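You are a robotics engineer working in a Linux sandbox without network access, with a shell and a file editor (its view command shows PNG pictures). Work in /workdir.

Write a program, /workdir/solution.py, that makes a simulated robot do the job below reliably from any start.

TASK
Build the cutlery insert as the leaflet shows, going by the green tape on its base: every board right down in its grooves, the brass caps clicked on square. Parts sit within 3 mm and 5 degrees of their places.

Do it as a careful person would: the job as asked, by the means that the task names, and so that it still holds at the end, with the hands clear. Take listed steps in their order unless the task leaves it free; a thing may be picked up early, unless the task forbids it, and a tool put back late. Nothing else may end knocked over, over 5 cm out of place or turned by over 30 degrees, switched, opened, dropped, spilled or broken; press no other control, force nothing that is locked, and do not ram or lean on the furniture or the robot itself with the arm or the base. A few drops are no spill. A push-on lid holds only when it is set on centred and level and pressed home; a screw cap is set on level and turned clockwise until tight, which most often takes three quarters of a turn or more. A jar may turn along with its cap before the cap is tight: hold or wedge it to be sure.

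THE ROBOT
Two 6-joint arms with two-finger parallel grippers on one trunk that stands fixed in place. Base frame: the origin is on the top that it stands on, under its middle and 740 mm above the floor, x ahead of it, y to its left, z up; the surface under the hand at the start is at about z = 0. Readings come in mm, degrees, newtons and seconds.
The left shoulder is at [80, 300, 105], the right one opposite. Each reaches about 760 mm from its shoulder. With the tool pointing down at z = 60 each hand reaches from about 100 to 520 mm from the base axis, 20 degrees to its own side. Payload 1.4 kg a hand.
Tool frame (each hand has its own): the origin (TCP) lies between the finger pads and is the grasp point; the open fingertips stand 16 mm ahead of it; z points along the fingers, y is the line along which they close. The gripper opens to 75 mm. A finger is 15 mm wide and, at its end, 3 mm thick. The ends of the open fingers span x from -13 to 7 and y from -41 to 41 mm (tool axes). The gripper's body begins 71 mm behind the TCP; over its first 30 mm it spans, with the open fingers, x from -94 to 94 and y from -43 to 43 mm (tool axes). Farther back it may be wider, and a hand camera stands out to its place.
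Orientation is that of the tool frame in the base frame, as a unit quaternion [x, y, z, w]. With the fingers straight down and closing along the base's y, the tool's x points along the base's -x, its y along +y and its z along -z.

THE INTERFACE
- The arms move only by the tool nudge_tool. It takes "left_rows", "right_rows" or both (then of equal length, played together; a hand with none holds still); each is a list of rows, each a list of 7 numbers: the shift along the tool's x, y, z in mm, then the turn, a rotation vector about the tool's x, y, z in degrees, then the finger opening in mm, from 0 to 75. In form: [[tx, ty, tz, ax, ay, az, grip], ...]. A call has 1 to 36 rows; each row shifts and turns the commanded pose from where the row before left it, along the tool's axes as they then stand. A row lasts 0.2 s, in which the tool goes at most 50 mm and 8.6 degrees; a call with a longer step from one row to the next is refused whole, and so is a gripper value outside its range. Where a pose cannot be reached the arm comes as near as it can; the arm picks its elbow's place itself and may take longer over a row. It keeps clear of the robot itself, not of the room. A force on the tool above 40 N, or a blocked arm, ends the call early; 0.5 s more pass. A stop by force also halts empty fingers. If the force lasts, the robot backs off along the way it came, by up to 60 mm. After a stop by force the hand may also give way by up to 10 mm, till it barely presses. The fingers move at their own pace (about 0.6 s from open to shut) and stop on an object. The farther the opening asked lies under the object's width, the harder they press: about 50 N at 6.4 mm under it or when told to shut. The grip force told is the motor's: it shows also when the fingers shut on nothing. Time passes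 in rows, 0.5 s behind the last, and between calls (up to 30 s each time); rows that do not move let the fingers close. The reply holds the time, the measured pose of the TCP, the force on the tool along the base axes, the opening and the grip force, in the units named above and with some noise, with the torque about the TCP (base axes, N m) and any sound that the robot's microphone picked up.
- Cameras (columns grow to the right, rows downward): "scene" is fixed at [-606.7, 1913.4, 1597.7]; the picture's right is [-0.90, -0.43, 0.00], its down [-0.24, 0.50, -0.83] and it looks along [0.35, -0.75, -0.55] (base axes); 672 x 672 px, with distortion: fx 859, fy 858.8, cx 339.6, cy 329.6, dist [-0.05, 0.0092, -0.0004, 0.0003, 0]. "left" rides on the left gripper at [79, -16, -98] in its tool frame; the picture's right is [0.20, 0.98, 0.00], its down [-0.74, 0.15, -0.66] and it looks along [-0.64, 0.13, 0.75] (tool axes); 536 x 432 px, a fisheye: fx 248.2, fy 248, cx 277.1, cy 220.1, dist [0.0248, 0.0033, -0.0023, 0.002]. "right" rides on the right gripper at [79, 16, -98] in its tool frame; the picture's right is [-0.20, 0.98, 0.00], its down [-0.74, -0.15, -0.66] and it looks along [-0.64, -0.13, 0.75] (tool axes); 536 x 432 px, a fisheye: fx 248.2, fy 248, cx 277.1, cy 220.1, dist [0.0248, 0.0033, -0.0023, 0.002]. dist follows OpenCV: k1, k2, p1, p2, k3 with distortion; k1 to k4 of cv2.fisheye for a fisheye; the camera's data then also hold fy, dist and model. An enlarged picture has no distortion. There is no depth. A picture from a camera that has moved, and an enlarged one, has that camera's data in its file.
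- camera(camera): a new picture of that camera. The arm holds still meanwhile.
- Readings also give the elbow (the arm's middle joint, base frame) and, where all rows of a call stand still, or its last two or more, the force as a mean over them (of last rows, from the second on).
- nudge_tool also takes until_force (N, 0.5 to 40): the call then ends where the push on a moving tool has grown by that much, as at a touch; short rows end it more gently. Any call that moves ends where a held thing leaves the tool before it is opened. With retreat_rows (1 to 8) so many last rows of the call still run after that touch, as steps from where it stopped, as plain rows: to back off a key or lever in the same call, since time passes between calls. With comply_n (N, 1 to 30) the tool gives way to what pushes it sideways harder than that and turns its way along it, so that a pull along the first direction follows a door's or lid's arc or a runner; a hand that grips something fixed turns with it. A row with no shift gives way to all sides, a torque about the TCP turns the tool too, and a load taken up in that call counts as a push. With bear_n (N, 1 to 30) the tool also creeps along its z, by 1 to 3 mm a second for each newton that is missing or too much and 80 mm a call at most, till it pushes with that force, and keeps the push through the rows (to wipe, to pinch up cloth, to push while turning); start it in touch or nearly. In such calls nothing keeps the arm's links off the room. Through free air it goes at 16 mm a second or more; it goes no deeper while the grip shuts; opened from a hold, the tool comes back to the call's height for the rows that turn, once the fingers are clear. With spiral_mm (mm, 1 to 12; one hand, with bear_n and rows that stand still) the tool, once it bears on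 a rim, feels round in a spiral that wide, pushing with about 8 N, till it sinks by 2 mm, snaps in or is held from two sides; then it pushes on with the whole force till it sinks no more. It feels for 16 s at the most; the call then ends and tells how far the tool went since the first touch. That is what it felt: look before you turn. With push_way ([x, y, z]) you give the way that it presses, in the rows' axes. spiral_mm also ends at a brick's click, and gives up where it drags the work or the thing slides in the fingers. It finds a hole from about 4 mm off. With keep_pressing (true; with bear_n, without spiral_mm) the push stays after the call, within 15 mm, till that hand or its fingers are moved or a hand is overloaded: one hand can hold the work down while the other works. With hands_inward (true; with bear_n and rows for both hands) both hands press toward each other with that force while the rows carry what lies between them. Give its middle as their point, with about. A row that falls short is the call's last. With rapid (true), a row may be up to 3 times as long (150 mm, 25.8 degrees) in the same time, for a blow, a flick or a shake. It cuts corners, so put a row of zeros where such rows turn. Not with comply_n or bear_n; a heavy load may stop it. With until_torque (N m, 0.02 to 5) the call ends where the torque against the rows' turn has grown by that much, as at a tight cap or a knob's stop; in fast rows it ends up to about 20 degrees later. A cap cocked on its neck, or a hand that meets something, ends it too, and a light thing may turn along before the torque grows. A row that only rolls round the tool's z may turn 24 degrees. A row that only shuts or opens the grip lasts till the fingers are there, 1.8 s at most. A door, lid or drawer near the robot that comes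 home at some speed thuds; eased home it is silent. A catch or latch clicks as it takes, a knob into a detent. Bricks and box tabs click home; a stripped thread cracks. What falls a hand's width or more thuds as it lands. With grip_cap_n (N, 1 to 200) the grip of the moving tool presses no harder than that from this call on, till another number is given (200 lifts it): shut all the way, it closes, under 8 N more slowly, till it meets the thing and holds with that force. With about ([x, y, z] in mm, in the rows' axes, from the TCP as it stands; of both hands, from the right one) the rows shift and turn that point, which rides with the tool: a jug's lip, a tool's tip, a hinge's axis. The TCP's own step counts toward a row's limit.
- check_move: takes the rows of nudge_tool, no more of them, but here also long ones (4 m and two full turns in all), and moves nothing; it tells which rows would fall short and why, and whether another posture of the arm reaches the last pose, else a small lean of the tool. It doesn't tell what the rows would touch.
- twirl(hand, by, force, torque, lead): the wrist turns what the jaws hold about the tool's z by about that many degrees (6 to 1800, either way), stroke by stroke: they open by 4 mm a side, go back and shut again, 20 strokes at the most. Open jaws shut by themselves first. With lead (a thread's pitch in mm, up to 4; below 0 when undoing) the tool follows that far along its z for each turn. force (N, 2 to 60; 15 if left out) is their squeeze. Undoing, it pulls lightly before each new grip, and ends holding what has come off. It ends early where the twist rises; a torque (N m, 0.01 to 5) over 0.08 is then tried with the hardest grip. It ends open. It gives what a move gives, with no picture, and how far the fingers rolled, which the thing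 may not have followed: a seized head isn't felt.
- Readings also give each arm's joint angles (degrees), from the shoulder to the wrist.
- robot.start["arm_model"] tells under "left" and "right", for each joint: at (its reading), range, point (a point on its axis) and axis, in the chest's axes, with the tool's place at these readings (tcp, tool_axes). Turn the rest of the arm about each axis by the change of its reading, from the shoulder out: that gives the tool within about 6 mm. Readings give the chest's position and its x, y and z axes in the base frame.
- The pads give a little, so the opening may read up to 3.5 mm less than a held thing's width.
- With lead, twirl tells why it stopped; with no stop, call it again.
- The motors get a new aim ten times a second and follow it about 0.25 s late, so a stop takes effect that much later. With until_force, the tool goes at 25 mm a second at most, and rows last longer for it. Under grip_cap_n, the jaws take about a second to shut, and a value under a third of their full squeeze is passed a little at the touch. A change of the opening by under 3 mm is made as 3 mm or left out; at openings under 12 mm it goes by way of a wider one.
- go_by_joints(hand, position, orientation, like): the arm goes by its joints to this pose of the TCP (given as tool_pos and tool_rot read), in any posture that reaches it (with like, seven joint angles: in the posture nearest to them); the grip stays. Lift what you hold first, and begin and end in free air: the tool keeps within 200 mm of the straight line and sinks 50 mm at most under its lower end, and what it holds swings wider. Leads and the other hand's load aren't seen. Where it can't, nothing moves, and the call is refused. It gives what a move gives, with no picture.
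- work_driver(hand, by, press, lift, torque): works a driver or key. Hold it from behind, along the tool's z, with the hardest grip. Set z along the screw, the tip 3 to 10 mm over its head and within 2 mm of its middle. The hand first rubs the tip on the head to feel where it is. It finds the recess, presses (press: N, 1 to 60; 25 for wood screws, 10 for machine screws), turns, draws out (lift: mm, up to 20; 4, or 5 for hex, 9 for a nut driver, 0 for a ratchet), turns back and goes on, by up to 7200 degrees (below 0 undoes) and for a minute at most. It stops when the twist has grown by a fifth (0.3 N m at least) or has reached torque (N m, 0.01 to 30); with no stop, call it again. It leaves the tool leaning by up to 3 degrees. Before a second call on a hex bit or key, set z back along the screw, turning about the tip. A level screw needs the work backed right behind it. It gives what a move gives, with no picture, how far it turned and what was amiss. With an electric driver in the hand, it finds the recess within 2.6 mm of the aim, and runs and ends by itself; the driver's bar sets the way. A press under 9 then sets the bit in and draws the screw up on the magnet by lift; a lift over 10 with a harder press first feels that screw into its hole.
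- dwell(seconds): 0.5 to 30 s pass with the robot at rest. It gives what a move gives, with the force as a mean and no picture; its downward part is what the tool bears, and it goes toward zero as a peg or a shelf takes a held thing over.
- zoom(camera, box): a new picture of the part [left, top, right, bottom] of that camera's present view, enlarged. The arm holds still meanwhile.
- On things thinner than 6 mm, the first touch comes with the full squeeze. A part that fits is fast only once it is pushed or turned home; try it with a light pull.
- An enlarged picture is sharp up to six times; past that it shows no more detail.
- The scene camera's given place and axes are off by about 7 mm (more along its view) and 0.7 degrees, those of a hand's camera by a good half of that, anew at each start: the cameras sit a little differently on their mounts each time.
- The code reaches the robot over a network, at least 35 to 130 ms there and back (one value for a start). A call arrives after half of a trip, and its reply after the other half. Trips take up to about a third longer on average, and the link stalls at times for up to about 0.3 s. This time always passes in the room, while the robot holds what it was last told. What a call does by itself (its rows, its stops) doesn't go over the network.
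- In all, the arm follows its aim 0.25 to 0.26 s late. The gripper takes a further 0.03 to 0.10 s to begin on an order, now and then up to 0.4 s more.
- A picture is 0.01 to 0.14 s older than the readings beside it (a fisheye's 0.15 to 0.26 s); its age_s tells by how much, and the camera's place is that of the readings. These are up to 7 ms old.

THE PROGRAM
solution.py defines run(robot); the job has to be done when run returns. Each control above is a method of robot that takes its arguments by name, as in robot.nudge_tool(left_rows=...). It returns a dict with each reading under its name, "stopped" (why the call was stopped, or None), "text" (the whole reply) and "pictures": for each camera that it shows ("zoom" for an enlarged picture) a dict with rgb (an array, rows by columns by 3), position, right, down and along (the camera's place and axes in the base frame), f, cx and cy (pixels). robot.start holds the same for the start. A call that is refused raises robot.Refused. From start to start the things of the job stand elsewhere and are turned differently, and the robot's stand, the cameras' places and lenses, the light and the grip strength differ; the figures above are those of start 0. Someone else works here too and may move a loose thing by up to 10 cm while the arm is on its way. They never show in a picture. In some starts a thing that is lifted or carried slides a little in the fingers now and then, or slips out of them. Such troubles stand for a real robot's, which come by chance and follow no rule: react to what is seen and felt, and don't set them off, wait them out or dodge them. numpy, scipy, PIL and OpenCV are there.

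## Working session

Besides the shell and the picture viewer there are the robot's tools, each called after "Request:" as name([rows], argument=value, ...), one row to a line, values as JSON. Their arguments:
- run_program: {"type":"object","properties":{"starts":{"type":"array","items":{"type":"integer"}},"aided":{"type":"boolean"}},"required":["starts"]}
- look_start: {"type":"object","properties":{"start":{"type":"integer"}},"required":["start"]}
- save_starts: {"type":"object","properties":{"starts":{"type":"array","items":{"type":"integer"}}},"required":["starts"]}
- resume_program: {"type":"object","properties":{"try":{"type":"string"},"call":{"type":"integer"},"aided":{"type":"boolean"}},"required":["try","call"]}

Start 0 reads:
t: 0.0
left_tool_pos: [396.6, 296.4, 116.9]
left_tool_rot: [-0.001, 1.0, -0.003, -0.012]
left_contact_force: [-0.1, 0.2, 0.1]
left_ft_torque: [0.0, 0.02, -0.03]
left_opening: 75.0
left_gripper_force: 0.0
left_joint angles: [0.4, 25.7, 0.0, 75.0, 80.6, 89.7, 0.5]
left_elbow: [195.1, 298.9, 342.9]
right_tool_pos: [201.4, -624.2, 116.6]
right_tool_rot: [0.001, 1.0, -0.007, 0.001]
right_contact_force: [0.6, -1.0, 0.6]
right_ft_torque: [0.05, -0.03, 0.03]
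right_opening: 75.0
right_gripper_force: 0.1
right_joint angles: [-60.1, 21.9, 0.0, 80.3, 77.1, 90.3, -60.0]
right_elbow: [119.0, -403.0, 349.9]
chest position: [-0.1, -0.2, 105.0]
chest axes: [[1.0, 0.0, 0.0], [0.0, 1.0, 0.0], [0.0, 0.0, 1.0]]
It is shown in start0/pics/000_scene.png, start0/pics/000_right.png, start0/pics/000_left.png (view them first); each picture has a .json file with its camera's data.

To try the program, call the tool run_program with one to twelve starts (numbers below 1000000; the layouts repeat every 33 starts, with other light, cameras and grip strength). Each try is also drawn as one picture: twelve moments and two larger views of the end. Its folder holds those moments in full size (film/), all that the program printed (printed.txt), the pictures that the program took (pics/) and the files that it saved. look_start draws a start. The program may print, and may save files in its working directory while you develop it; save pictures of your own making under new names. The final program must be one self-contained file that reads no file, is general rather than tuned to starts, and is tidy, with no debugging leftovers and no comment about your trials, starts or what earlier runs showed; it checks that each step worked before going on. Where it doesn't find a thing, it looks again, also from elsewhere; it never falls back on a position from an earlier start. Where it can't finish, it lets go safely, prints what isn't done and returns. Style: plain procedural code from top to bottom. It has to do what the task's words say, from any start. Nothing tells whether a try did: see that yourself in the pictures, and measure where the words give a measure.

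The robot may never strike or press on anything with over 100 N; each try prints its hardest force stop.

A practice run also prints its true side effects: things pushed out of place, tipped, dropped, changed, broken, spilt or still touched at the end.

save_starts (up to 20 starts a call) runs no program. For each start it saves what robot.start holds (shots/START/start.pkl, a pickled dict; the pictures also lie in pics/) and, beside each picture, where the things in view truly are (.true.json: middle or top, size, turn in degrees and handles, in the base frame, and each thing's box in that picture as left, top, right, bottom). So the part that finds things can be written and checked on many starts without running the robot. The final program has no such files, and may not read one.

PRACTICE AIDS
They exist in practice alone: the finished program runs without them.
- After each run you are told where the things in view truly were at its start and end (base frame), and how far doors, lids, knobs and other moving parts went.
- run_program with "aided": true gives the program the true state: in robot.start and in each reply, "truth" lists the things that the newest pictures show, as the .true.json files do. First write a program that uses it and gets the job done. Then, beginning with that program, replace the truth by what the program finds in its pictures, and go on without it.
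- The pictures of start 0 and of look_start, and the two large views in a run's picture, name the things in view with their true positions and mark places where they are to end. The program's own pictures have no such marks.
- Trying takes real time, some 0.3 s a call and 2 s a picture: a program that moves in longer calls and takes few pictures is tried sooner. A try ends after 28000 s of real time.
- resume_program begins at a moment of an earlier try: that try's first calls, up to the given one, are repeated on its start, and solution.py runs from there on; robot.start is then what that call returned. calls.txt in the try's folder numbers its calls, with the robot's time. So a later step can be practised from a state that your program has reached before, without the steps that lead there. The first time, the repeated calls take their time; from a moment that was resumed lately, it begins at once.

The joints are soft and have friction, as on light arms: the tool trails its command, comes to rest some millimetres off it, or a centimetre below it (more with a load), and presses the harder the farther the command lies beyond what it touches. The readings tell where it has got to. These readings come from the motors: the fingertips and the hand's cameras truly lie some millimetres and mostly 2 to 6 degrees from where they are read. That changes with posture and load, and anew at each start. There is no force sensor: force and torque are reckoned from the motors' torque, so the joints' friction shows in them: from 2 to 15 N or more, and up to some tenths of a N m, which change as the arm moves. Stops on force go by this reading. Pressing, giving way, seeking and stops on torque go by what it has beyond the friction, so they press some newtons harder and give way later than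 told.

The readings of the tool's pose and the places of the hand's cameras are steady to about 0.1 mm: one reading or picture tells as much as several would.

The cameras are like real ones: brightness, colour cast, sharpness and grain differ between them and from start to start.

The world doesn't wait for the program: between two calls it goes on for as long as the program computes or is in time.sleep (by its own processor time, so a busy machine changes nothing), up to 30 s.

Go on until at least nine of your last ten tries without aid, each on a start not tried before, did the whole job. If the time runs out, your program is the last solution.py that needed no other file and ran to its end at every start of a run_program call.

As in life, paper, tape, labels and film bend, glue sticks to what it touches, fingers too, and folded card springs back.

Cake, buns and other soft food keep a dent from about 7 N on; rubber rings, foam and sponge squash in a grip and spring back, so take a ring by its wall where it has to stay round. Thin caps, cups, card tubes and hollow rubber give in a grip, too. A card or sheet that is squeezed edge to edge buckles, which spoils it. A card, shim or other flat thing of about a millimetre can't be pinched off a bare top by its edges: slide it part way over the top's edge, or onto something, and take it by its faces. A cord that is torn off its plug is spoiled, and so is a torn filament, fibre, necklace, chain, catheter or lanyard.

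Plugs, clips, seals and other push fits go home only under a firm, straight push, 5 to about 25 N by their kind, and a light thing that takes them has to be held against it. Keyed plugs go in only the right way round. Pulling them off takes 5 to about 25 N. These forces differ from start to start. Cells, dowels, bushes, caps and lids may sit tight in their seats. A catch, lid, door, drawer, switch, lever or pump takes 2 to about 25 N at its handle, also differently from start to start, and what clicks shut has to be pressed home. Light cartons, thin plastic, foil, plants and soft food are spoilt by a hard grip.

```bash
cd /workdir; ls -laR . | head -50; for f in start0/pics/*.json; do echo $f; cat $f; echo; done; nproc; free -g; python3 -c "import cv2, scipy, numpy, sys; print(cv2.__version__, scipy.__version__, numpy.__version__, sys.version)"
```

```text
.:
total 16
drwxr-xr-x  4 agent agent 4096 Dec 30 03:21 .
drwxr-xr-x 22 root  root  4096 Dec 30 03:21 ..
drwxr-xr-x  2 agent agent 4096 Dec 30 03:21 pics
drwxr-xr-x  3 agent agent 4096 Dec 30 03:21 start0

./pics:
total 8
drwxr-xr-x 2 agent agent 4096 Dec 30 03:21 .
drwxr-xr-x 4 agent agent 4096 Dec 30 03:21 ..

./start0:
total 12
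drwxr-xr-x 3 agent agent 4096 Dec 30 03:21 .
drwxr-xr-x 4 agent agent 4096 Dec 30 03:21 ..
drwxr-xr-x 2 agent agent 4096 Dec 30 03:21 pics

./start0/pics:
total 1352
drwxr-xr-x 2 agent agent   4096 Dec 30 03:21 .
drwxr-xr-x 3 agent agent   4096 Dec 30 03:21 ..
-rw-r--r-- 1 agent agent    270 Jan  1  1970 000_left.json
-rw-r--r-- 1 agent agent 281651 Jan  1  1970 000_left.png
-rw-r--r-- 1 agent agent    272 Jan  1  1970 000_right.json
-rw-r--r-- 1 agent agent 336629 Jan  1  1970 000_right.png
-rw-r--r-- 1 agent agent    276 Jan  1  1970 000_scene.json
-rw-r--r-- 1 agent agent 737368 Jan  1  1970 000_scene.png
start0/pics/000_left.json
{"position": [320.9, 281.3, 217.2], "right": [-0.2055, 0.9786, -0.0012], "down": [0.7541, 0.1592, 0.6371], "along": [0.6236, 0.1301, -0.7708], "f": 248.2, "cx": 277.1, "cy": 220.1, "fy": 248.0, "dist": [0.0248, 0.0033, -0.0023, 0.002], "model": "fisheye", "age_s": 0.19}
start0/pics/000_right.json
{"position": [122.8, -606.9, 213.8], "right": [0.2051, 0.9786, -0.0157], "down": [0.7375, -0.144, 0.6598], "along": [0.6434, -0.1469, -0.7513], "f": 248.2, "cx": 277.1, "cy": 220.1, "fy": 248.0, "dist": [0.0248, 0.0033, -0.0023, 0.002], "model": "fisheye", "age_s": 0.231}
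start0/pics/000_scene.json
{"position": [-606.7, 1913.4, 1597.7], "right": [-0.9049, -0.4257, 0.0], "down": [-0.2351, 0.4997, -0.8337], "along": [0.3549, -0.7544, -0.5522], "f": 859.0, "cx": 339.6, "cy": 329.6, "fy": 858.8, "dist": [-0.05, 0.0092, -0.0004, 0.0003, 0], "model": "radial", "age_s": 0.057}
2
               total        used        free      shared  buff/cache   available
Mem:               3           0           3           0           0           3
Swap:              0           0           0
4.12.0 1.16.1 2.3.5 3.13.15 (main, Aug  5 2026, 12:25:43) [GCC 15.3.0]
```

View /workdir/start0/pics/000_scene.png

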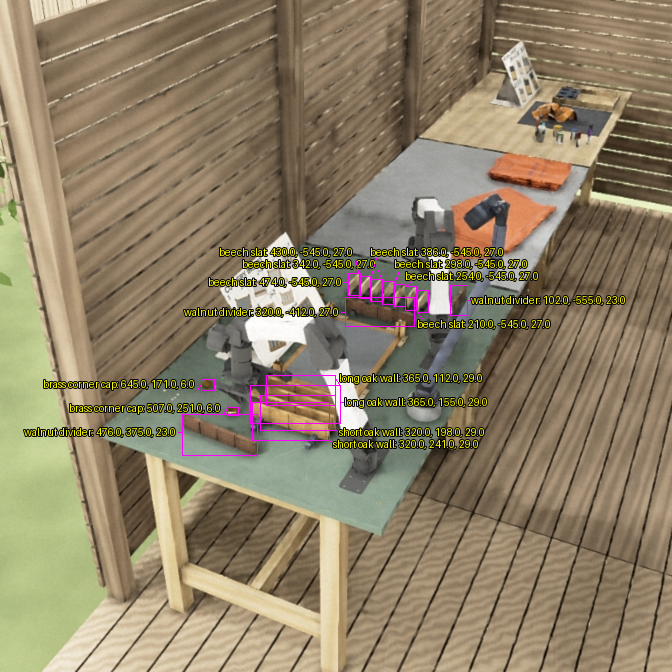

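View /workdir/start0/pics/000_left.png

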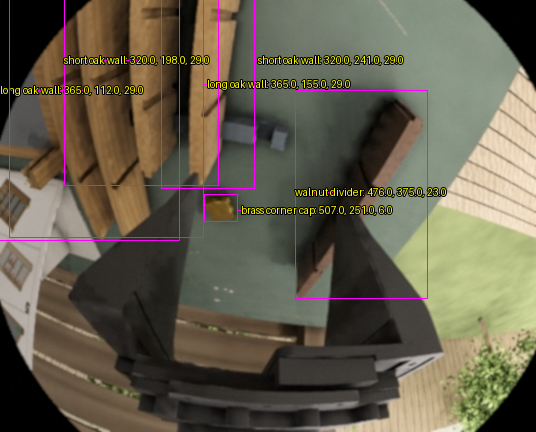

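View /workdir/start0/pics/000_right.png

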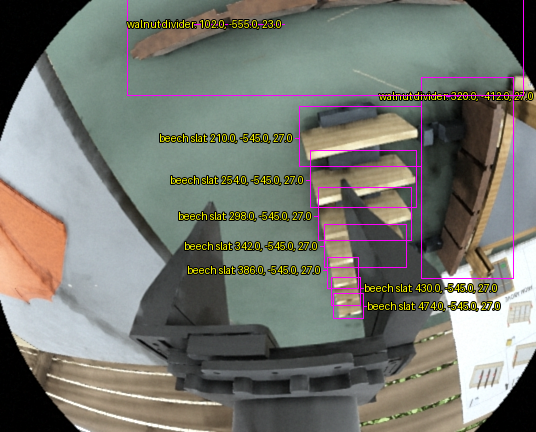

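Request:
save_starts(starts=[0,1,2,3,4,5,6,7,8,9,10,11,12,13,14,15,16,17,18,19])

```text
shots/0: start.pkl, pics/000_scene.true.json, pics/000_right.true.json, pics/000_left.true.json
shots/1: start.pkl, pics/000_scene.true.json, pics/000_right.true.json, pics/000_left.true.json
shots/2: start.pkl, pics/000_scene.true.json, pics/000_right.true.json, pics/000_left.true.json
shots/3: start.pkl, pics/000_scene.true.json, pics/000_right.true.json, pics/000_left.true.json
shots/4: start.pkl, pics/000_scene.true.json, pics/000_right.true.json, pics/000_left.true.json
shots/5: start.pkl, pics/000_scene.true.json, pics/000_right.true.json, pics/000_left.true.json
shots/6: start.pkl, pics/000_scene.true.json, pics/000_right.true.json, pics/000_left.true.json
shots/7: start.pkl, pics/000_scene.true.json, pics/000_right.true.json, pics/000_left.true.json
shots/8: start.pkl, pics/000_scene.true.json, pics/000_right.true.json, pics/000_left.true.json
shots/9: start.pkl, pics/000_scene.true.json, pics/000_right.true.json, pics/000_left.true.json
shots/10: start.pkl, pics/000_scene.true.json, pics/000_right.true.json, pics/000_left.true.json
shots/11: start.pkl, pics/000_scene.true.json, pics/000_right.true.json, pics/000_left.true.json
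shots/12: start.pkl, pics/000_scene.true.json, pics/000_right.true.json, pics/000_left.true.json
shots/13: start.pkl, pics/000_scene.true.json, pics/000_right.true.json, pics/000_left.true.json
shots/14: start.pkl, pics/000_scene.true.json, pics/000_right.true.json, pics/000_left.true.json
shots/15: start.pkl, pics/000_scene.true.json, pics/000_right.true.json, pics/000_left.true.json
shots/16: start.pkl, pics/000_scene.true.json, pics/000_right.true.json, pics/000_left.true.json
shots/17: start.pkl, pics/000_scene.true.json, pics/000_right.true.json, pics/000_left.true.json
shots/18: start.pkl, pics/000_scene.true.json, pics/000_right.true.json, pics/000_left.true.json
shots/19: start.pkl, pics/000_scene.true.json, pics/000_right.true.json, pics/000_left.true.json
```

Request:
look_start(start=1)

```text
t: 0.0
left_tool_pos: [397.4, 296.2, 117.3]
left_tool_rot: [-0.001, 1.0, -0.003, -0.01]
left_contact_force: [-0.2, 1.1, -0.1]
left_ft_torque: [0.0, -0.03, 0.05]
left_opening: 75.0
left_gripper_force: 0.1
left_joint angles: [0.4, 25.7, 0.0, 74.9, 80.6, 89.6, 0.5]
left_elbow: [195.2, 298.9, 342.9]
right_tool_pos: [395.1, -296.8, 124.5]
right_tool_rot: [0.001, 1.0, 0.003, -0.021]
right_contact_force: [0.6, -0.7, 0.7]
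right_ft_torque: [-0.01, 0.02, 0.05]
right_opening: 75.0
right_gripper_force: 0.0
right_joint angles: [0.3, 26.5, 0.0, 72.4, 83.5, 89.7, 0.4]
right_elbow: [198.1, -299.0, 341.1]
chest position: [-0.1, 0.0, 105.0]
chest axes: [[1.0, 0.0, 0.0], [0.0, 1.0, 0.0], [0.0, 0.0, 1.0]]
head pan, tilt: [12.4, 53.2]
pictures: runs/002_start1/pics/000_scene.png, runs/002_start1/pics/000_right.png, runs/002_start1/pics/000_left.png
```

```bash
cd /workdir; ls shots/0 shots/0/pics; cat shots/0/pics/000_scene.true.json; echo; cat shots/1/pics/000_scene.true.json; python3 -c "
import pickle
s=pickle.load(open('shots/0/start.pkl','rb'))
for k,v in s.items():
    if k=='pictures':
        for c,p in v.items(): print(c,{a:(b if a!='rgb' else b.shape) for a,b in p.items()})
    else: print(k,v)
"
```

```text
shots/0:
pics
start.pkl

shots/0/pics:
000_left.json
000_left.png
000_left.true.json
000_right.json
000_right.png
000_right.true.json
000_scene.json
000_scene.png
000_scene.true.json
{"time_s": 0.0, "things": [{"name": "long oak wall", "centre": [365.0, 112.0, 29.0], "size": [363.0, 12.0, 50.0], "yaw": 0.0, "tilt": 0, "foot_top_z": [4.0, 54.0], "box": [266, 375, 335, 405]}, {"name": "short oak wall", "centre": [320.0, 198.0, 29.0], "size": [243.0, 12.0, 50.0], "yaw": 0.0, "tilt": 0, "foot_top_z": [4.0, 54.0], "box": [260, 395, 335, 430]}, {"name": "long oak wall", "centre": [365.0, 155.0, 29.0], "size": [363.0, 12.0, 50.0], "yaw": 0.0, "tilt": 0, "foot_top_z": [4.0, 54.0], "box": [250, 385, 340, 423]}, {"name": "short oak wall", "centre": [320.0, 241.0, 29.0], "size": [243.0, 12.0, 50.0], "yaw": 0.0, "tilt": 0, "foot_top_z": [4.0, 54.0], "box": [252, 402, 329, 440]}, {"name": "walnut divider", "centre": [476.0, 375.0, 23.0], "size": [251.0, 12.0, 46.0], "yaw": 176.0, "tilt": 0, "foot_top_z":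 [0.0, 46.0], "box": [182, 414, 257, 455]}, {"name": "walnut divider", "centre": [320.0, -412.0, 27.0], "size": [251.0, 12.0, 46.0], "yaw": 0.0, "tilt": 0, "foot_top_z": [4.0, 50.0], "box": [345, 297, 414, 326]}, {"name": "walnut divider", "centre": [102.0, -555.0, 23.0], "size": [251.0, 12.0, 46.0], "yaw": 88.0, "tilt": 0, "foot_top_z": [0.0, 46.0], "box": [450, 285, 467, 315]}, {"name": "beech slat", "centre": [210.0, -545.0, 27.0], "size": [89.0, 6.0, 46.0], "yaw": -90.0, "tilt": 0, "foot_top_z": [4.0, 50.0], "box": [417, 290, 428, 312]}, {"name": "beech slat", "centre": [254.0, -545.0, 27.0], "size": [89.0, 6.0, 46.0], "yaw": -90.0, "tilt": 0, "foot_top_z": [4.0, 50.0], "box": [405, 286, 416, 310]}, {"name": "beech slat", "centre": [298.0, -545.0, 27.0], "size": [89.0, 6.0, 46.0], "yaw": -90.0, "tilt": 0, "foot_top_z": [4.0, 50.0], "box": [394, 284, 405, 306]}, {"name": "beech slat", "centre": [342.0, -545.0, 27.0], "size": [89.0, 6.0, 46.0], "yaw": -90.0, "tilt": 0, "foot_top_z": [4.0, 50.0], "box": [382, 281, 394, 304]}, {"name": "beech slat", "centre": [386.0, -545.0, 27.0], "size": [89.0, 6.0, 46.0], "yaw": -90.0, "tilt": 0, "foot_top_z": [4.0, 50.0], "box": [370, 279, 382, 301]}, {"name": "beech slat", "centre": [430.0, -545.0, 27.0], "size": [89.0, 6.0, 46.0], "yaw": -90.0, "tilt": 0, "foot_top_z": [4.0, 50.0], "box": [359, 276, 370, 298]}, {"name": "beech slat", "centre": [474.0, -545.0, 27.0], "size": [89.0, 6.0, 46.0], "yaw": -90.0, "tilt": 0, "foot_top_z": [4.0, 50.0], "box": [348, 273, 360, 295]}, {"name": "brass corner cap", "centre": [645.0, 171.0, 6.0], "size": [28.0, 28.0, 12.0], "yaw": 170.0, "tilt": 0, "foot_top_z": [0.0, 12.0], "box": [201, 379, 214, 390]}, {"name": "brass corner cap", "centre": [507.0, 251.0, 6.0], "size": [28.0, 28.0, 12.0], "yaw":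 -67.0, "tilt": 0, "foot_top_z": [0.0, 12.0], "box": [227, 407, 238, 415]}]}
{"time_s": 0.0, "things": [{"name": "long oak wall", "centre": [365.0, 312.0, 29.0], "size": [363.0, 12.0, 50.0], "yaw": 0.0, "tilt": 0, "foot_top_z": [4.0, 54.0], "box": [223, 267, 277, 384]}, {"name": "short oak wall", "centre": [320.0, 398.0, 29.0], "size": [243.0, 12.0, 50.0], "yaw": 0.0, "tilt": 0, "foot_top_z": [4.0, 54.0], "box": [206, 280, 240, 353]}, {"name": "long oak wall", "centre": [365.0, 355.0, 29.0], "size": [363.0, 12.0, 50.0], "yaw": 0.0, "tilt": 0, "foot_top_z": [4.0, 54.0], "box": [210, 257, 268, 378]}, {"name": "short oak wall", "centre": [320.0, 441.0, 29.0], "size": [243.0, 12.0, 50.0], "yaw": 0.0, "tilt": 0, "foot_top_z": [4.0, 54.0], "box": [205, 278, 225, 325]}, {"name": "walnut divider", "centre": [248.0, 552.0, 23.0], "size": [251.0, 12.0, 46.0], "yaw": 150.0, "tilt": 0, "foot_top_z": [0.0, 46.0], "box": [89, 320, 162, 378]}, {"name": "walnut divider", "centre": [108.0, 33.0, 23.0], "size": [251.0, 12.0, 46.0], "yaw": 75.0, "tilt": 0, "foot_top_z": [0.0, 46.0], "box": [292, 407, 417, 476]}, {"name": "walnut divider", "centre": [320.0, -255.0, 27.0], "size": [251.0, 12.0, 46.0], "yaw": 0.0, "tilt": 0, "foot_top_z": [4.0, 50.0], "box": [486, 319, 512, 429]}, {"name": "beech slat", "centre": [210.0, -345.0, 27.0], "size": [89.0, 6.0, 46.0], "yaw": -90.0, "tilt": 0, "foot_top_z": [4.0, 50.0], "box": [521, 416, 568, 434]}, {"name": "beech slat", "centre": [254.0, -345.0, 27.0], "size": [89.0, 6.0, 46.0], "yaw": -90.0, "tilt": 0, "foot_top_z": [4.0, 50.0], "box": [518, 395, 574, 415]}, {"name": "beech slat", "centre": [298.0, -345.0, 27.0], "size": [89.0, 6.0, 46.0], "yaw": -90.0, "tilt": 0, "foot_top_z": [4.0, 50.0], "box": [515, 376, 569, 395]}, {"name": "beech slat", "centre":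 [342.0, -345.0, 27.0], "size": [89.0, 6.0, 46.0], "yaw": -90.0, "tilt": 0, "foot_top_z": [4.0, 50.0], "box": [513, 358, 564, 377]}, {"name": "beech slat", "centre": [386.0, -345.0, 27.0], "size": [89.0, 6.0, 46.0], "yaw": -90.0, "tilt": 0, "foot_top_z": [4.0, 50.0], "box": [511, 342, 560, 361]}, {"name": "beech slat", "centre": [430.0, -345.0, 27.0], "size": [89.0, 6.0, 46.0], "yaw": -90.0, "tilt": 0, "foot_top_z": [4.0, 50.0], "box": [509, 327, 556, 345]}, {"name": "beech slat", "centre": [474.0, -345.0, 27.0], "size": [89.0, 6.0, 46.0], "yaw": -90.0, "tilt": 0, "foot_top_z": [4.0, 50.0], "box": [507, 313, 549, 330]}, {"name": "brass corner cap", "centre": [492.0, 435.0, 6.0], "size": [28.0, 28.0, 12.0], "yaw": -113.0, "tilt": 0, "foot_top_z": [0.0, 12.0], "box": [226, 272, 241, 283]}, {"name": "brass corner cap", "centre": [516.0, 523.0, 6.0], "size": [28.0, 28.0, 12.0], "yaw": 34.0, "tilt": 0, "foot_top_z": [0.0, 12.0]}]}stopped None
text t: 0.0
left_tool_pos: [396.6, 296.4, 116.9]
left_tool_rot: [-0.001, 1.0, -0.003, -0.012]
left_contact_force: [-0.1, 0.2, 0.1]
left_ft_torque: [0.0, 0.02, -0.03]
left_opening: 75.0
left_gripper_force: 0.0
left_joint angles: [0.4, 25.7, 0.0, 75.0, 80.6, 89.7, 0.5]
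left_elbow: [195.1, 298.9, 342.9]
right_tool_pos: [201.4, -624.2, 116.6]
right_tool_rot: [0.001, 1.0, -0.007, 0.001]
right_contact_force: [0.6, -1.0, 0.6]
right_ft_torque: [0.05, -0.03, 0.03]
right_opening: 75.0
right_gripper_force: 0.1
right_joint angles: [-60.1, 21.9, 0.0, 80.3, 77.1, 90.3, -60.0]
right_elbow: [119.0, -403.0, 349.9]
chest position: [-0.1, -0.2, 105.0]
chest axes: [[1.0, 0.0, 0.0], [0.0, 1.0, 0.0], [0.0, 0.0, 1.0]]
t 0.0
left_tool_pos [396.6, 296.4, 116.9]
left_tool_rot [-0.001, 1.0, -0.003, -0.012]
left_contact_force [-0.1, 0.2, 0.1]
left_ft_torque [0.0, 0.02, -0.03]
left_opening 75.0
left_gripper_force 0.0
left_joint angles [0.4, 25.7, 0.0, 75.0, 80.6, 89.7, 0.5]
left_elbow [195.1, 298.9, 342.9]
right_tool_pos [201.4, -624.2, 116.6]
right_tool_rot [0.001, 1.0, -0.007, 0.001]
right_contact_force [0.6, -1.0, 0.6]
right_ft_torque [0.05, -0.03, 0.03]
right_opening 75.0
right_gripper_force 0.1
right_joint angles [-60.1, 21.9, 0.0, 80.3, 77.1, 90.3, -60.0]
right_elbow [119.0, -403.0, 349.9]
chest position [-0.1, -0.2, 105.0]
chest axes [[1.0, 0.0, 0.0], [0.0, 1.0, 0.0], [0.0, 0.0, 1.0]]
scene {'position': array([-606.7, 1913.4, 1597.7]), 'right': array([-0.9049, -0.4257,  0.    ]), 'down': array([-0.2351,  0.4997, -0.8337]), 'along': array([ 0.3549, -0.7544, -0.5522]), 'f': 859.0, 'cx': 339.6, 'cy': 329.6, 'fy': 858.8, 'dist': array([-0.05  ,  0.0092, -0.0004,  0.0003,  0.    ]), 'model': 'radial', 'age_s': 0.057, 'rgb': (672, 672, 3)}
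right {'position': array([ 122.8, -606.9,  213.8]), 'right': array([ 0.2051,  0.9786, -0.0157]), 'down': array([ 0.7375, -0.144 ,  0.6598]), 'along': array([ 0.6434, -0.1469, -0.7513]), 'f': 248.2, 'cx': 277.1, 'cy': 220.1, 'fy': 248.0, 'dist': array([ 0.0248,  0.0033, -0.0023,  0.002 ]), 'model': 'fisheye', 'age_s': 0.231, 'rgb': (432, 536, 3)}
left {'position': array([320.9, 281.3, 217.2]), 'right': array([-0.2055,  0.9786, -0.0012]), 'down': array([0.7541, 0.1592, 0.6371]), 'along': array([ 0.6236,  0.1301, -0.7708]), 'f': 248.2, 'cx': 277.1, 'cy': 220.1, 'fy': 248.0, 'dist': array([ 0.0248,  0.0033, -0.0023,  0.002 ]), 'model': 'fisheye', 'age_s': 0.19, 'rgb': (432, 536, 3)}
arm_model {'left': {'at': [0.35, 25.71, 0.0, 75.02, 80.63, 89.72, 0.49], 'range': [[-148.0, 173.0], [-88.0, 118.0], [0.0, 0.0], [2.0, 175.0], [-88.0, 88.0], [2.0, 178.0], [-118.0, 118.0]], 'point': [[60.0, 300.0, -40.9], [80.0, 299.9, 0.0], [80.0, 299.9, 0.0], [194.5, 299.1, 237.9], [446.4, 297.6, 251.3], [484.1, 297.4, 176.3], [443.8, 297.5, 142.0]], 'axis': [[0.0, 0.0, -1.0], [0.0062, 1.0, 0.0], [0.0, 0.0, 0.0], [0.0062, 1.0, 0.0], [0.0062, 1.0, 0.0], [0.9997, -0.0062, -0.0237], [0.0238, 0.0048, 0.9997]], 'slides': [False, False, False, False, False, False, False], 'tcp': [396.7, 296.7, 12.1], 'tool_axes': [[-0.9997, -0.0023, 0.0238], [-0.0024, 1.0, -0.0048], [-0.0238, -0.0048, -0.9997]]}, 'right': {'at': [-60.11, 21.86, 0.0, 80.31, 77.06, 90.31, -59.97], 'range': [[-148.0, 173.0], [-88.0, 118.0], [0.0, 0.0], [2.0, 175.0], [-88.0, 88.0], [2.0, 178.0], [-118.0, 118.0]], 'point': [[60.0, -300.0, -40.9], [70.0, -317.3, 0.0], [70.0, -317.3, 0.0], [119.0, -402.5, 245.1], [244.6, -621.2, 252.1], [264.8, -656.3, 178.6], [245.2, -622.5, 142.8]], 'axis': [[0.0, 0.0, 1.0], [0.867, 0.4983, 0.0], [0.0, 0.0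, 0.0], [0.867, 0.4983, 0.0], [0.867, 0.4983, 0.0], [-0.4983, 0.8669, -0.0135], [0.002, -0.0144, -0.9999]], 'slides': [False, False, False, False, False, False, False], 'tcp': [201.4, -624.3, 11.7], 'tool_axes': [[-1.0, 0.0025, -0.0021], [0.0025, 0.9999, -0.0144], [0.002, -0.0144, -0.9999]]}}
```

View /workdir/runs/002_start1/pics/000_scene.png

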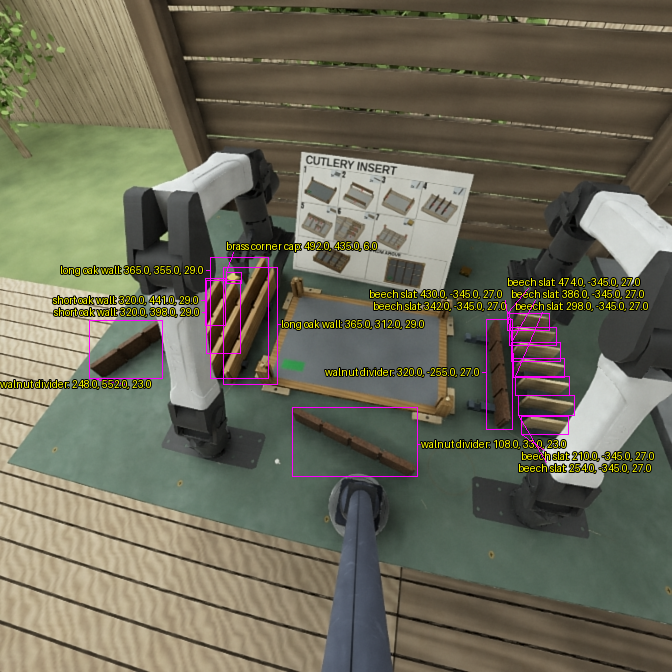

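```bash
cd /workdir; cat > /tmp/m.py <<'E'
import pickle,cv2,numpy as np,json
ims=[]
for i in range(20):
    s=pickle.load(open(f'shots/{i}/start.pkl','rb'))
    p=s['pictures']['scene']
    print(i,list(s['pictures'].keys()),p['rgb'].shape,p['position'],p['along'],p['f'],p.get('model'),s['left_tool_pos'],s['right_tool_pos'],[k for k in s if 'head' in k], s['chest position'])
    im=cv2.resize(p['rgb'][:,:,::-1],(400,400),interpolation=cv2.INTER_AREA).copy()
    cv2.putText(im,str(i),(5,25),0,1,(0,0,255),2)
    ims.append(im)
cv2.imwrite('/tmp/all.png',np.vstack([np.hstack(ims[r*5:r*5+5]) for r in range(4)]))
E
python3 /tmp/m.py
```

```text
0 ['scene', 'right', 'left'] (672, 672, 3) [-606.7 1913.4 1597.7] [ 0.3549 -0.7544 -0.5522] 859.0 radial [396.6, 296.4, 116.9] [201.4, -624.2, 116.6] [] [-0.1, -0.2, 105.0]
1 ['scene', 'right', 'left'] (672, 672, 3) [-83.   16.9 630.4] [ 0.5852  0.1286 -0.8006] 317.8 radial [397.4, 296.2, 117.3] [395.1, -296.8, 124.5] ['head pan, tilt'] [-0.1, 0.0, 105.0]
2 ['scene', 'right', 'left'] (672, 672, 3) [-90.5   6.  620.5] [ 0.4867  0.0419 -0.8726] 329.6 radial [267.1, 466.5, 115.9] [399.1, -296.4, 118.8] ['head pan, tilt'] [-0.0, 0.1, 105.0]
3 ['scene', 'right', 'left'] (672, 672, 3) [ -517.1 -1518.6  1581.7] [ 0.3294  0.7035 -0.6297] 859.0 radial [215.5, 512.1, 113.6] [396.3, -296.3, 121.2] [] [-0.1, 0.0, 105.1]
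4 ['scene', 'right', 'left'] (672, 672, 3) [-453.3 1859.7 1567.3] [ 0.3313 -0.7144 -0.6164] 859.0 radial [217.5, 511.1, 112.1] [398.5, -296.6, 119.2] [] [-0.1, 0.2, 104.9]
5 ['scene', 'right', 'left'] (672, 672, 3) [-92.9   1.4 618.1] [ 0.4571  0.0089 -0.8894] 309.5 radial [399.4, 296.3, 109.3] [397.6, -296.5, 120.1] ['head pan, tilt'] [-0.1, 0.1, 104.9]
6 ['scene', 'right', 'left'] (672, 672, 3) [-93.8  33.5 625. ] [ 0.4827  0.2444 -0.841 ] 332.4 radial [398.5, 296.2, 112.1] [398.7, -296.5, 119.1] ['head pan, tilt'] [-0.0, 0.0, 105.0]
7 ['scene', 'right', 'left'] (672, 672, 3) [-81.1 -13.2 631.6] [ 0.6035 -0.1012 -0.7909] 382.7 radial [399.1, 296.2, 117.1] [183.1, -530.5, 119.0] ['head pan, tilt'] [-0.1, 0.1, 105.1]
8 ['scene', 'right', 'left'] (672, 672, 3) [ -387.5 -1815.1  1140.1] [ 0.3181  0.8152 -0.484 ] 859.0 radial [398.8, 296.5, 112.4] [214.6, -513.3, 118.6] [] [0.1, 0.0, 105.0]
9 ['scene', 'right', 'left'] (672, 672, 3) [-78.  -22.5 638.9] [ 0.6546 -0.1797 -0.7343] 322.2 radial [397.5, 296.5, 112.3] [187.2, -629.5, 117.8] ['head pan, tilt'] [0.0, -0.0, 105.0]
10 ['scene', 'right', 'left'] (672, 672, 3) [-94.6  14.  617.9] [ 0.4447  0.0956 -0.8906] 285.6 radial [399.1, 296.1, 113.9] [396.0, -296.6, 122.9] ['head pan, tilt'] [0.2, 0.1, 104.9]
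11 ['scene', 'right', 'left'] (672, 672, 3) [-903.9 1658.3 1396.2] [ 0.4922 -0.688  -0.5332] 859.0 radial [397.0, 296.4, 117.6] [185.7, -531.4, 124.1] [] [0.1, 0.1, 105.0]
12 ['scene', 'right', 'left'] (672, 672, 3) [ -465.2 -1516.9  1427.7] [ 0.3426  0.7376 -0.5819] 859.0 radial [399.0, 296.4, 112.2] [398.7, -297.1, 118.8] [] [0.2, 0.0, 105.1]
13 ['scene', 'right', 'left'] (672, 672, 3) [ -951.6 -2108.   1189.1] [ 0.477   0.7784 -0.4081] 859.0 radial [398.1, 296.4, 112.7] [211.5, -516.7, 118.7] [] [-0.0, -0.0, 105.0]
14 ['scene', 'right', 'left'] (672, 672, 3) [-91.3  -1.6 619.5] [ 0.4758 -0.0113 -0.8795] 304.1 radial [397.7, 296.2, 104.6] [216.7, -510.9, 119.0] ['head pan, tilt'] [0.1, 0.1, 105.0]
15 ['scene', 'right', 'left'] (672, 672, 3) [-727.1 1514.9 1264.9] [ 0.4424 -0.7509 -0.4904] 859.0 radial [398.4, 296.8, 124.0] [85.0, -643.1, 125.1] [] [0.0, -0.2, 104.9]
16 ['scene', 'right', 'left'] (672, 672, 3) [ -324.1 -1675.8  1523.2] [ 0.2677  0.7197 -0.6406] 859.0 radial [394.9, 296.4, 113.0] [212.2, -514.7, 118.7] [] [0.1, 0.3, 105.0]
17 ['scene', 'right', 'left'] (672, 672, 3) [-89.4 -39.7 633.1] [ 0.5461 -0.3072 -0.7794] 375.0 radial [398.4, 296.8, 114.3] [187.6, -629.6, 120.2] ['head pan, tilt'] [-0.0, -0.0, 104.9]
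18 ['scene', 'right', 'left'] (672, 672, 3) [ -707.  -2158.2  1434.4] [ 0.4032  0.7693 -0.4957] 859.0 radial [397.6, 296.1, 112.3] [213.1, -514.3, 118.5] [] [0.0, 0.1, 105.0]
19 ['scene', 'right', 'left'] (672, 672, 3) [-699.7 2056.5 1155. ] [ 0.4422 -0.7649 -0.4684] 859.0 radial [398.2, 296.0, 114.3] [396.4, -296.7, 121.1] [] [0.1, 0.0, 104.9]
```

View /tmp/all.png

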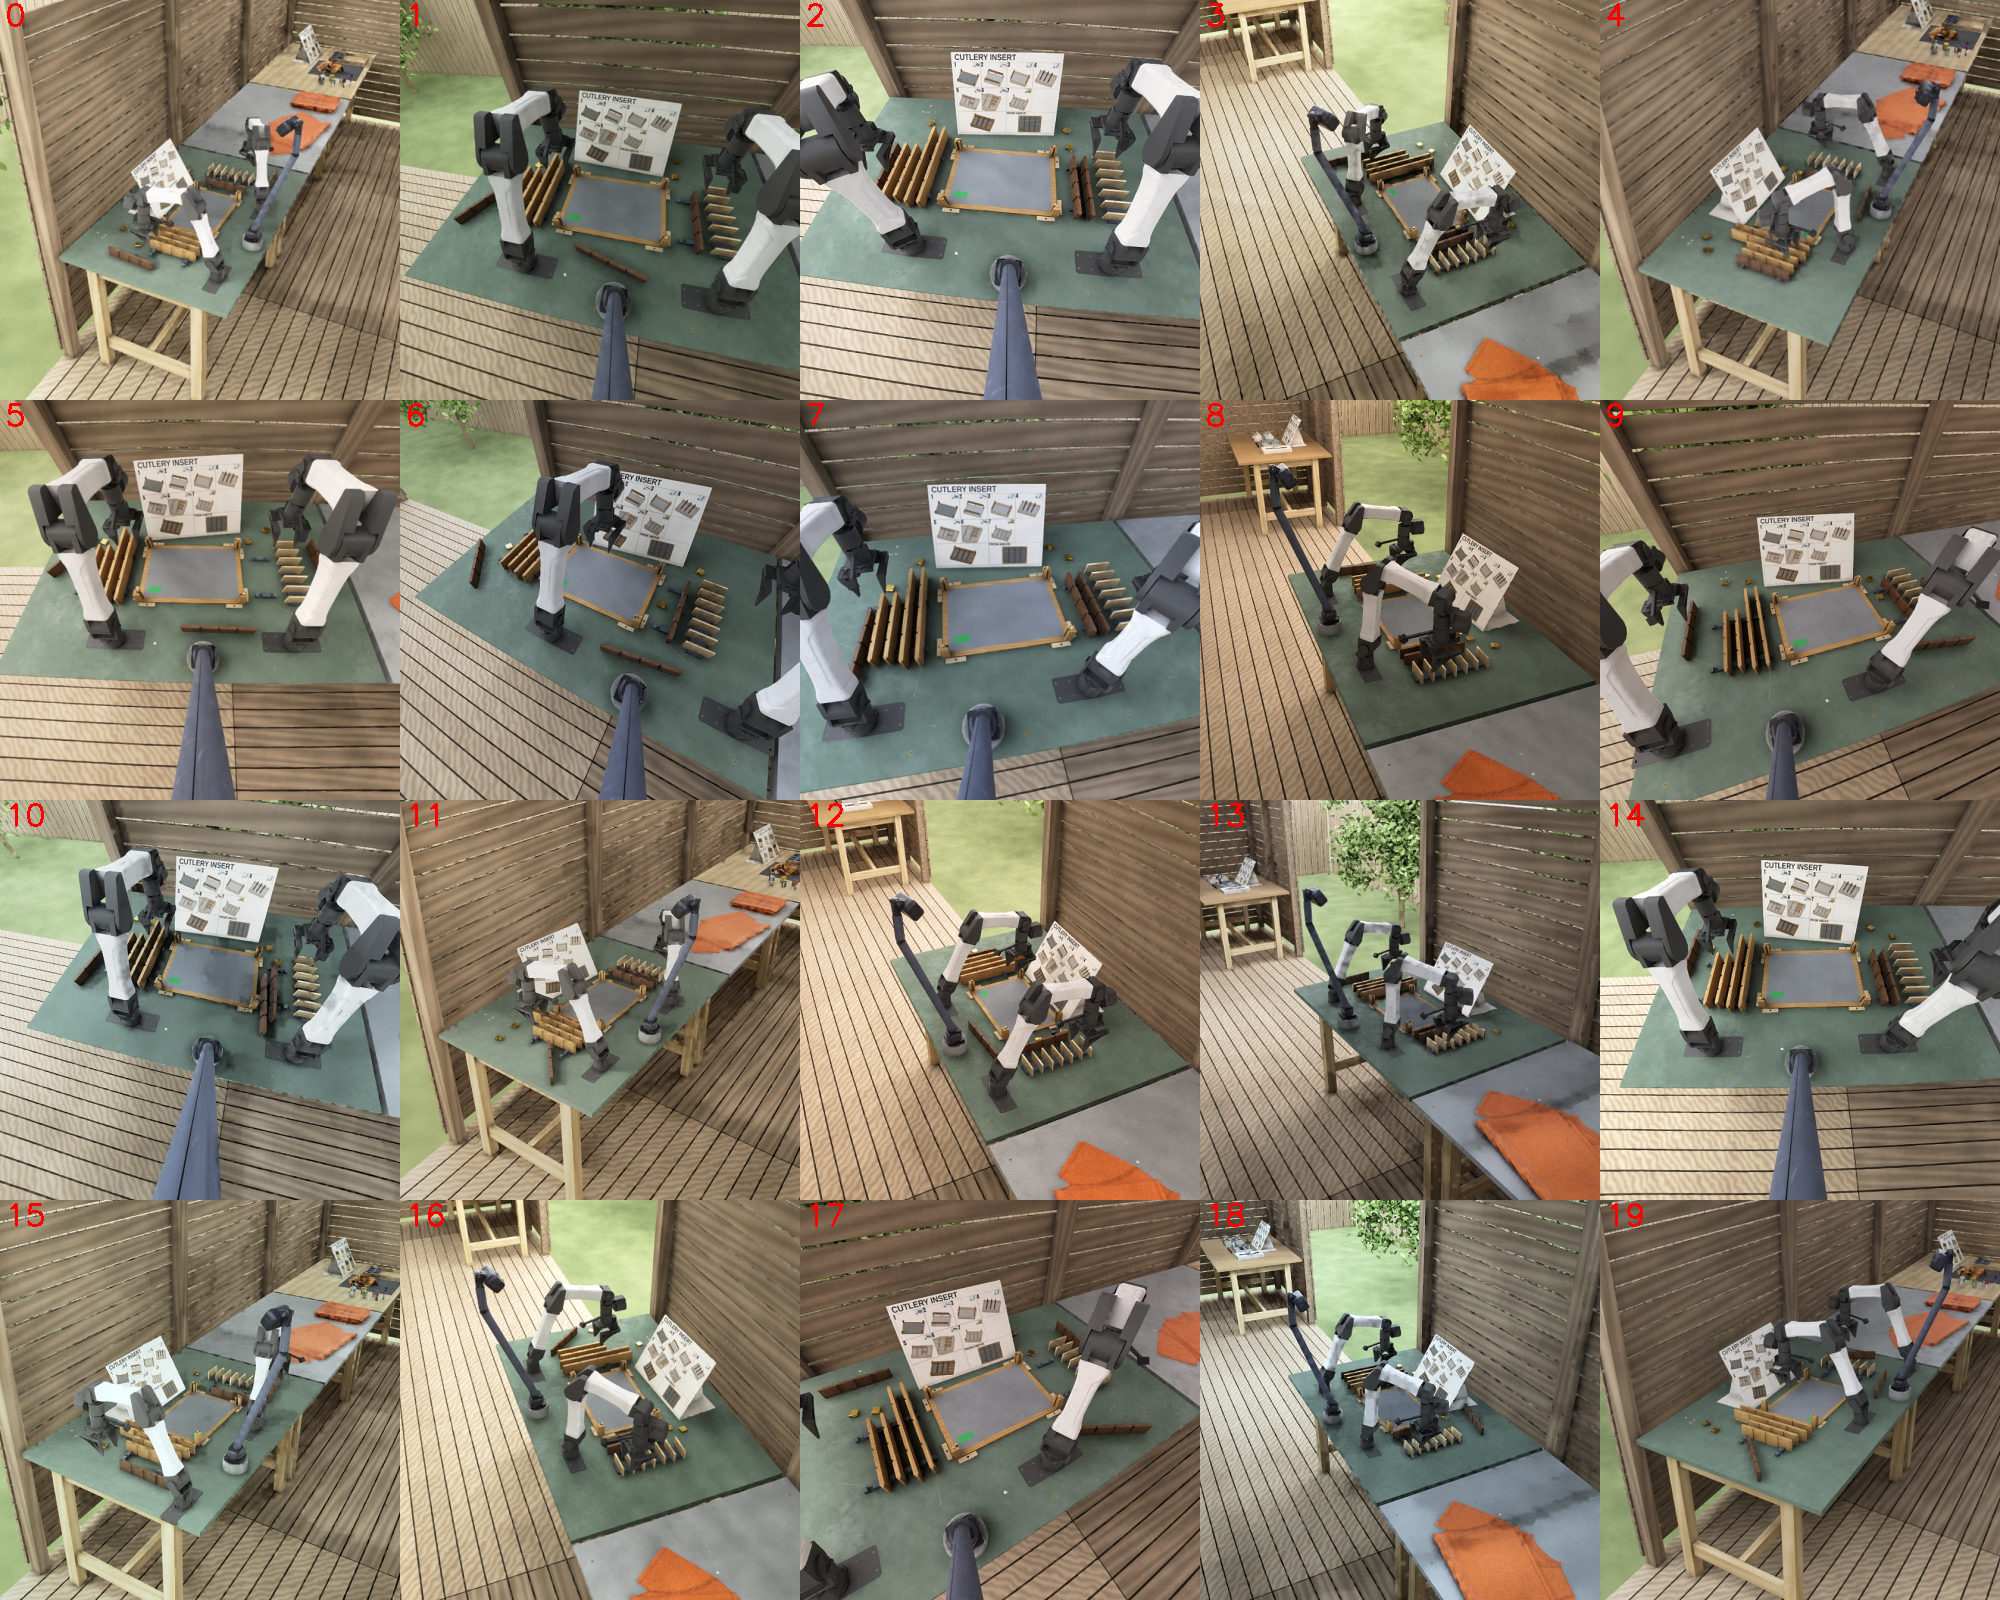

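```bash
cd /workdir; cat > solution.py <<'E'
import numpy as np
def run(robot):
    print([a for a in dir(robot) if not a.startswith('_')])
    r=robot.zoom(camera="scene",box=[245,65,445,265])
    print(r['text'])
    print({k:v for k,v in r['pictures']['zoom'].items() if k!='rgb'}, r['pictures']['zoom']['rgb'].shape)
    for b in ([245,70,345,170],[345,70,445,170],[245,140,345,240],[345,140,445,240],[225,200,465,440],[225,300,325,400],[380,230,480,330]):
        robot.zoom(camera="scene",box=b)
E
```

```text
(no output)
```

Request:
run_program(starts=[2], aided=true)

```text
start 2: the program ran to its end; ended at 1 s after 8 calls; force stops 0; side effects: none; picture: runs/003_start2/film.png
truly, at the start (base frame, mm): long oak wall middle [365.0, 312.0, 29.0], turned 0.0 degrees; short oak wall middle [320.0, 398.0, 29.0], turned 0.0 degrees; long oak wall middle [365.0, 355.0, 29.0], turned 0.0 degrees; short oak wall middle [320.0, 441.0, 29.0], turned 0.0 degrees; walnut divider middle [320.0, 484.0, 27.0], turned 0.0 degrees; walnut divider middle [320.0, -212.0, 27.0], turned 0.0 degrees; walnut divider middle [320.0, -255.0, 27.0], turned 0.0 degrees; beech slat middle [210.0, -345.0, 27.0], turned -90.0 degrees; beech slat middle [254.0, -345.0, 27.0], turned -90.0 degrees; beech slat middle [298.0, -345.0, 27.0], turned -90.0 degrees; beech slat middle [342.0, -345.0, 27.0], turned -90.0 degrees; beech slat middle [386.0, -345.0, 27.0], turned -90.0 degrees; beech slat middle [430.0, -345.0, 27.0], turned -90.0 degrees; beech slat middle [474.0, -345.0, 27.0], turned -90.0 degrees; brass corner cap middle [618.0, 404.0, 6.0], turned -142.0 degrees; brass corner cap middle [431.0, 535.0, 6.0], turned -57.0 degrees
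truly, at the end (base frame, mm): long oak wall middle [365.0, 312.0, 29.0], turned 0.0 degrees; short oak wall middle [320.0, 398.0, 29.0], turned 0.0 degrees; long oak wall middle [365.0, 355.0, 29.0], turned 0.0 degrees; short oak wall middle [320.0, 441.0, 29.0], turned 0.0 degrees; walnut divider middle [320.0, 484.0, 27.0], turned 0.0 degrees; walnut divider middle [320.0, -212.0, 27.0], turned 0.0 degrees; walnut divider middle [320.0, -255.0, 27.0], turned 0.0 degrees; beech slat middle [210.0, -345.0, 27.0], turned -90.0 degrees; beech slat middle [254.0, -345.0, 27.0], turned -90.0 degrees; beech slat middle [298.0, -345.0, 27.0], turned -90.0 degrees; beech slat middle [342.0, -345.0, 27.0], turned -90.0 degrees; beech slat middle [386.0, -345.0, 27.0], turned -90.0 degrees; beech slat middle [430.0, -345.0, 27.0], turned -90.0 degrees; beech slat middle [474.0, -345.0, 27.0], turned -90.0 degrees; brass corner cap middle [618.0, 404.0, 6.0], turned -142.0 degrees; brass corner cap middle [431.0, 535.0, 6.0], turned -57.0 degrees
['Refused', 'start']
3.22 times; it has an f, cx and cy of its own
{'position': array([-90.5,   6. , 620.5]), 'right': array([ 0.0857, -0.9963,  0.    ]), 'down': array([-0.8694, -0.0748, -0.4885]), 'along': array([ 0.4867,  0.0419, -0.8726]), 'f': 1060.1, 'cx': 318.1, 'cy': 880.0, 'age_s': 0.105} (672, 672, 3)
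```

```bash
cd /workdir; ls -R runs/003_start2; cat runs/003_start2/calls.txt; cat runs/003_start2/printed.txt | head
```

```text
runs/003_start2:
calls.txt
film
film.png
pics
printed.txt
solution.py

runs/003_start2/film:
00_0s.png
01_0s.png
02_0s.png
03_0s.png
04_0s.png
05_0s.png
06_1s.png
07_1s.png
08_1s.png
09_1s.png
10_1s.png
11_1s.png

runs/003_start2/pics:
000_left.json
000_left.png
000_right.json
000_right.png
000_scene.json
000_scene.png
001_zoom.json
001_zoom.png
002_zoom.json
002_zoom.png
003_zoom.json
003_zoom.png
004_zoom.json
004_zoom.png
005_zoom.json
005_zoom.png
006_zoom.json
006_zoom.png
007_zoom.json
007_zoom.png
008_zoom.json
008_zoom.png
1 0.1 s zoom
2 0.2 s zoom
3 0.3 s zoom
4 0.4 s zoom
5 0.6 s zoom
6 0.7 s zoom
7 0.8 s zoom
8 0.9 s zoom
['Refused', 'start']
3.22 times; it has an f, cx and cy of its own
{'position': array([-90.5,   6. , 620.5]), 'right': array([ 0.0857, -0.9963,  0.    ]), 'down': array([-0.8694, -0.0748, -0.4885]), 'along': array([ 0.4867,  0.0419, -0.8726]), 'f': 1060.1, 'cx': 318.1, 'cy': 880.0, 'age_s': 0.105} (672, 672, 3)
```

View /workdir/runs/003_start2/pics/001_zoom.png

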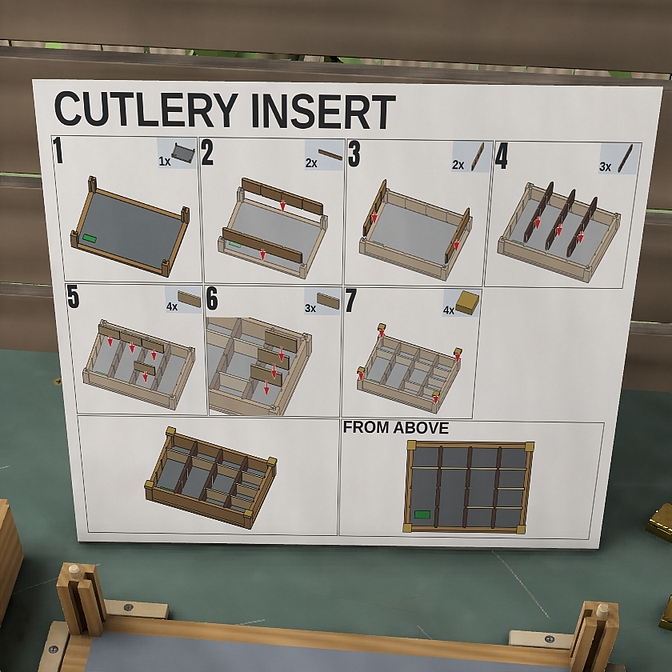

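```bash
cd /workdir; cat > mont.py <<'E'
import sys,cv2,numpy as np
# usage: mont.py out cols scale files...
out,cols,sc=sys.argv[1],int(sys.argv[2]),float(sys.argv[3])
ims=[]
for f in sys.argv[4:]:
    im=cv2.imread(f)
    if sc!=1: im=cv2.resize(im,None,fx=sc,fy=sc,interpolation=cv2.INTER_AREA if sc<1 else cv2.INTER_CUBIC)
    cv2.putText(im,f.split('/')[-1][:-4],(4,16),0,0.55,(0,255,255),1,cv2.LINE_AA)
    ims.append(im)
H=max(i.shape[0] for i in ims);W=max(i.shape[1] for i in ims)
rows=(len(ims)+cols-1)//cols
M=np.zeros((rows*H,cols*W,3),np.uint8)
for k,i in enumerate(ims):
    r,c=divmod(k,cols);M[r*H:r*H+i.shape[0],c*W:c*W+i.shape[1]]=i
cv2.imwrite(out,M)
E
python3 mont.py /tmp/a.png 2 1 runs/003_start2/pics/00[2345]_zoom.png; python3 mont.py /tmp/b.png 3 1 runs/003_start2/pics/00[678]_zoom.png
```

```text
(no output)
```

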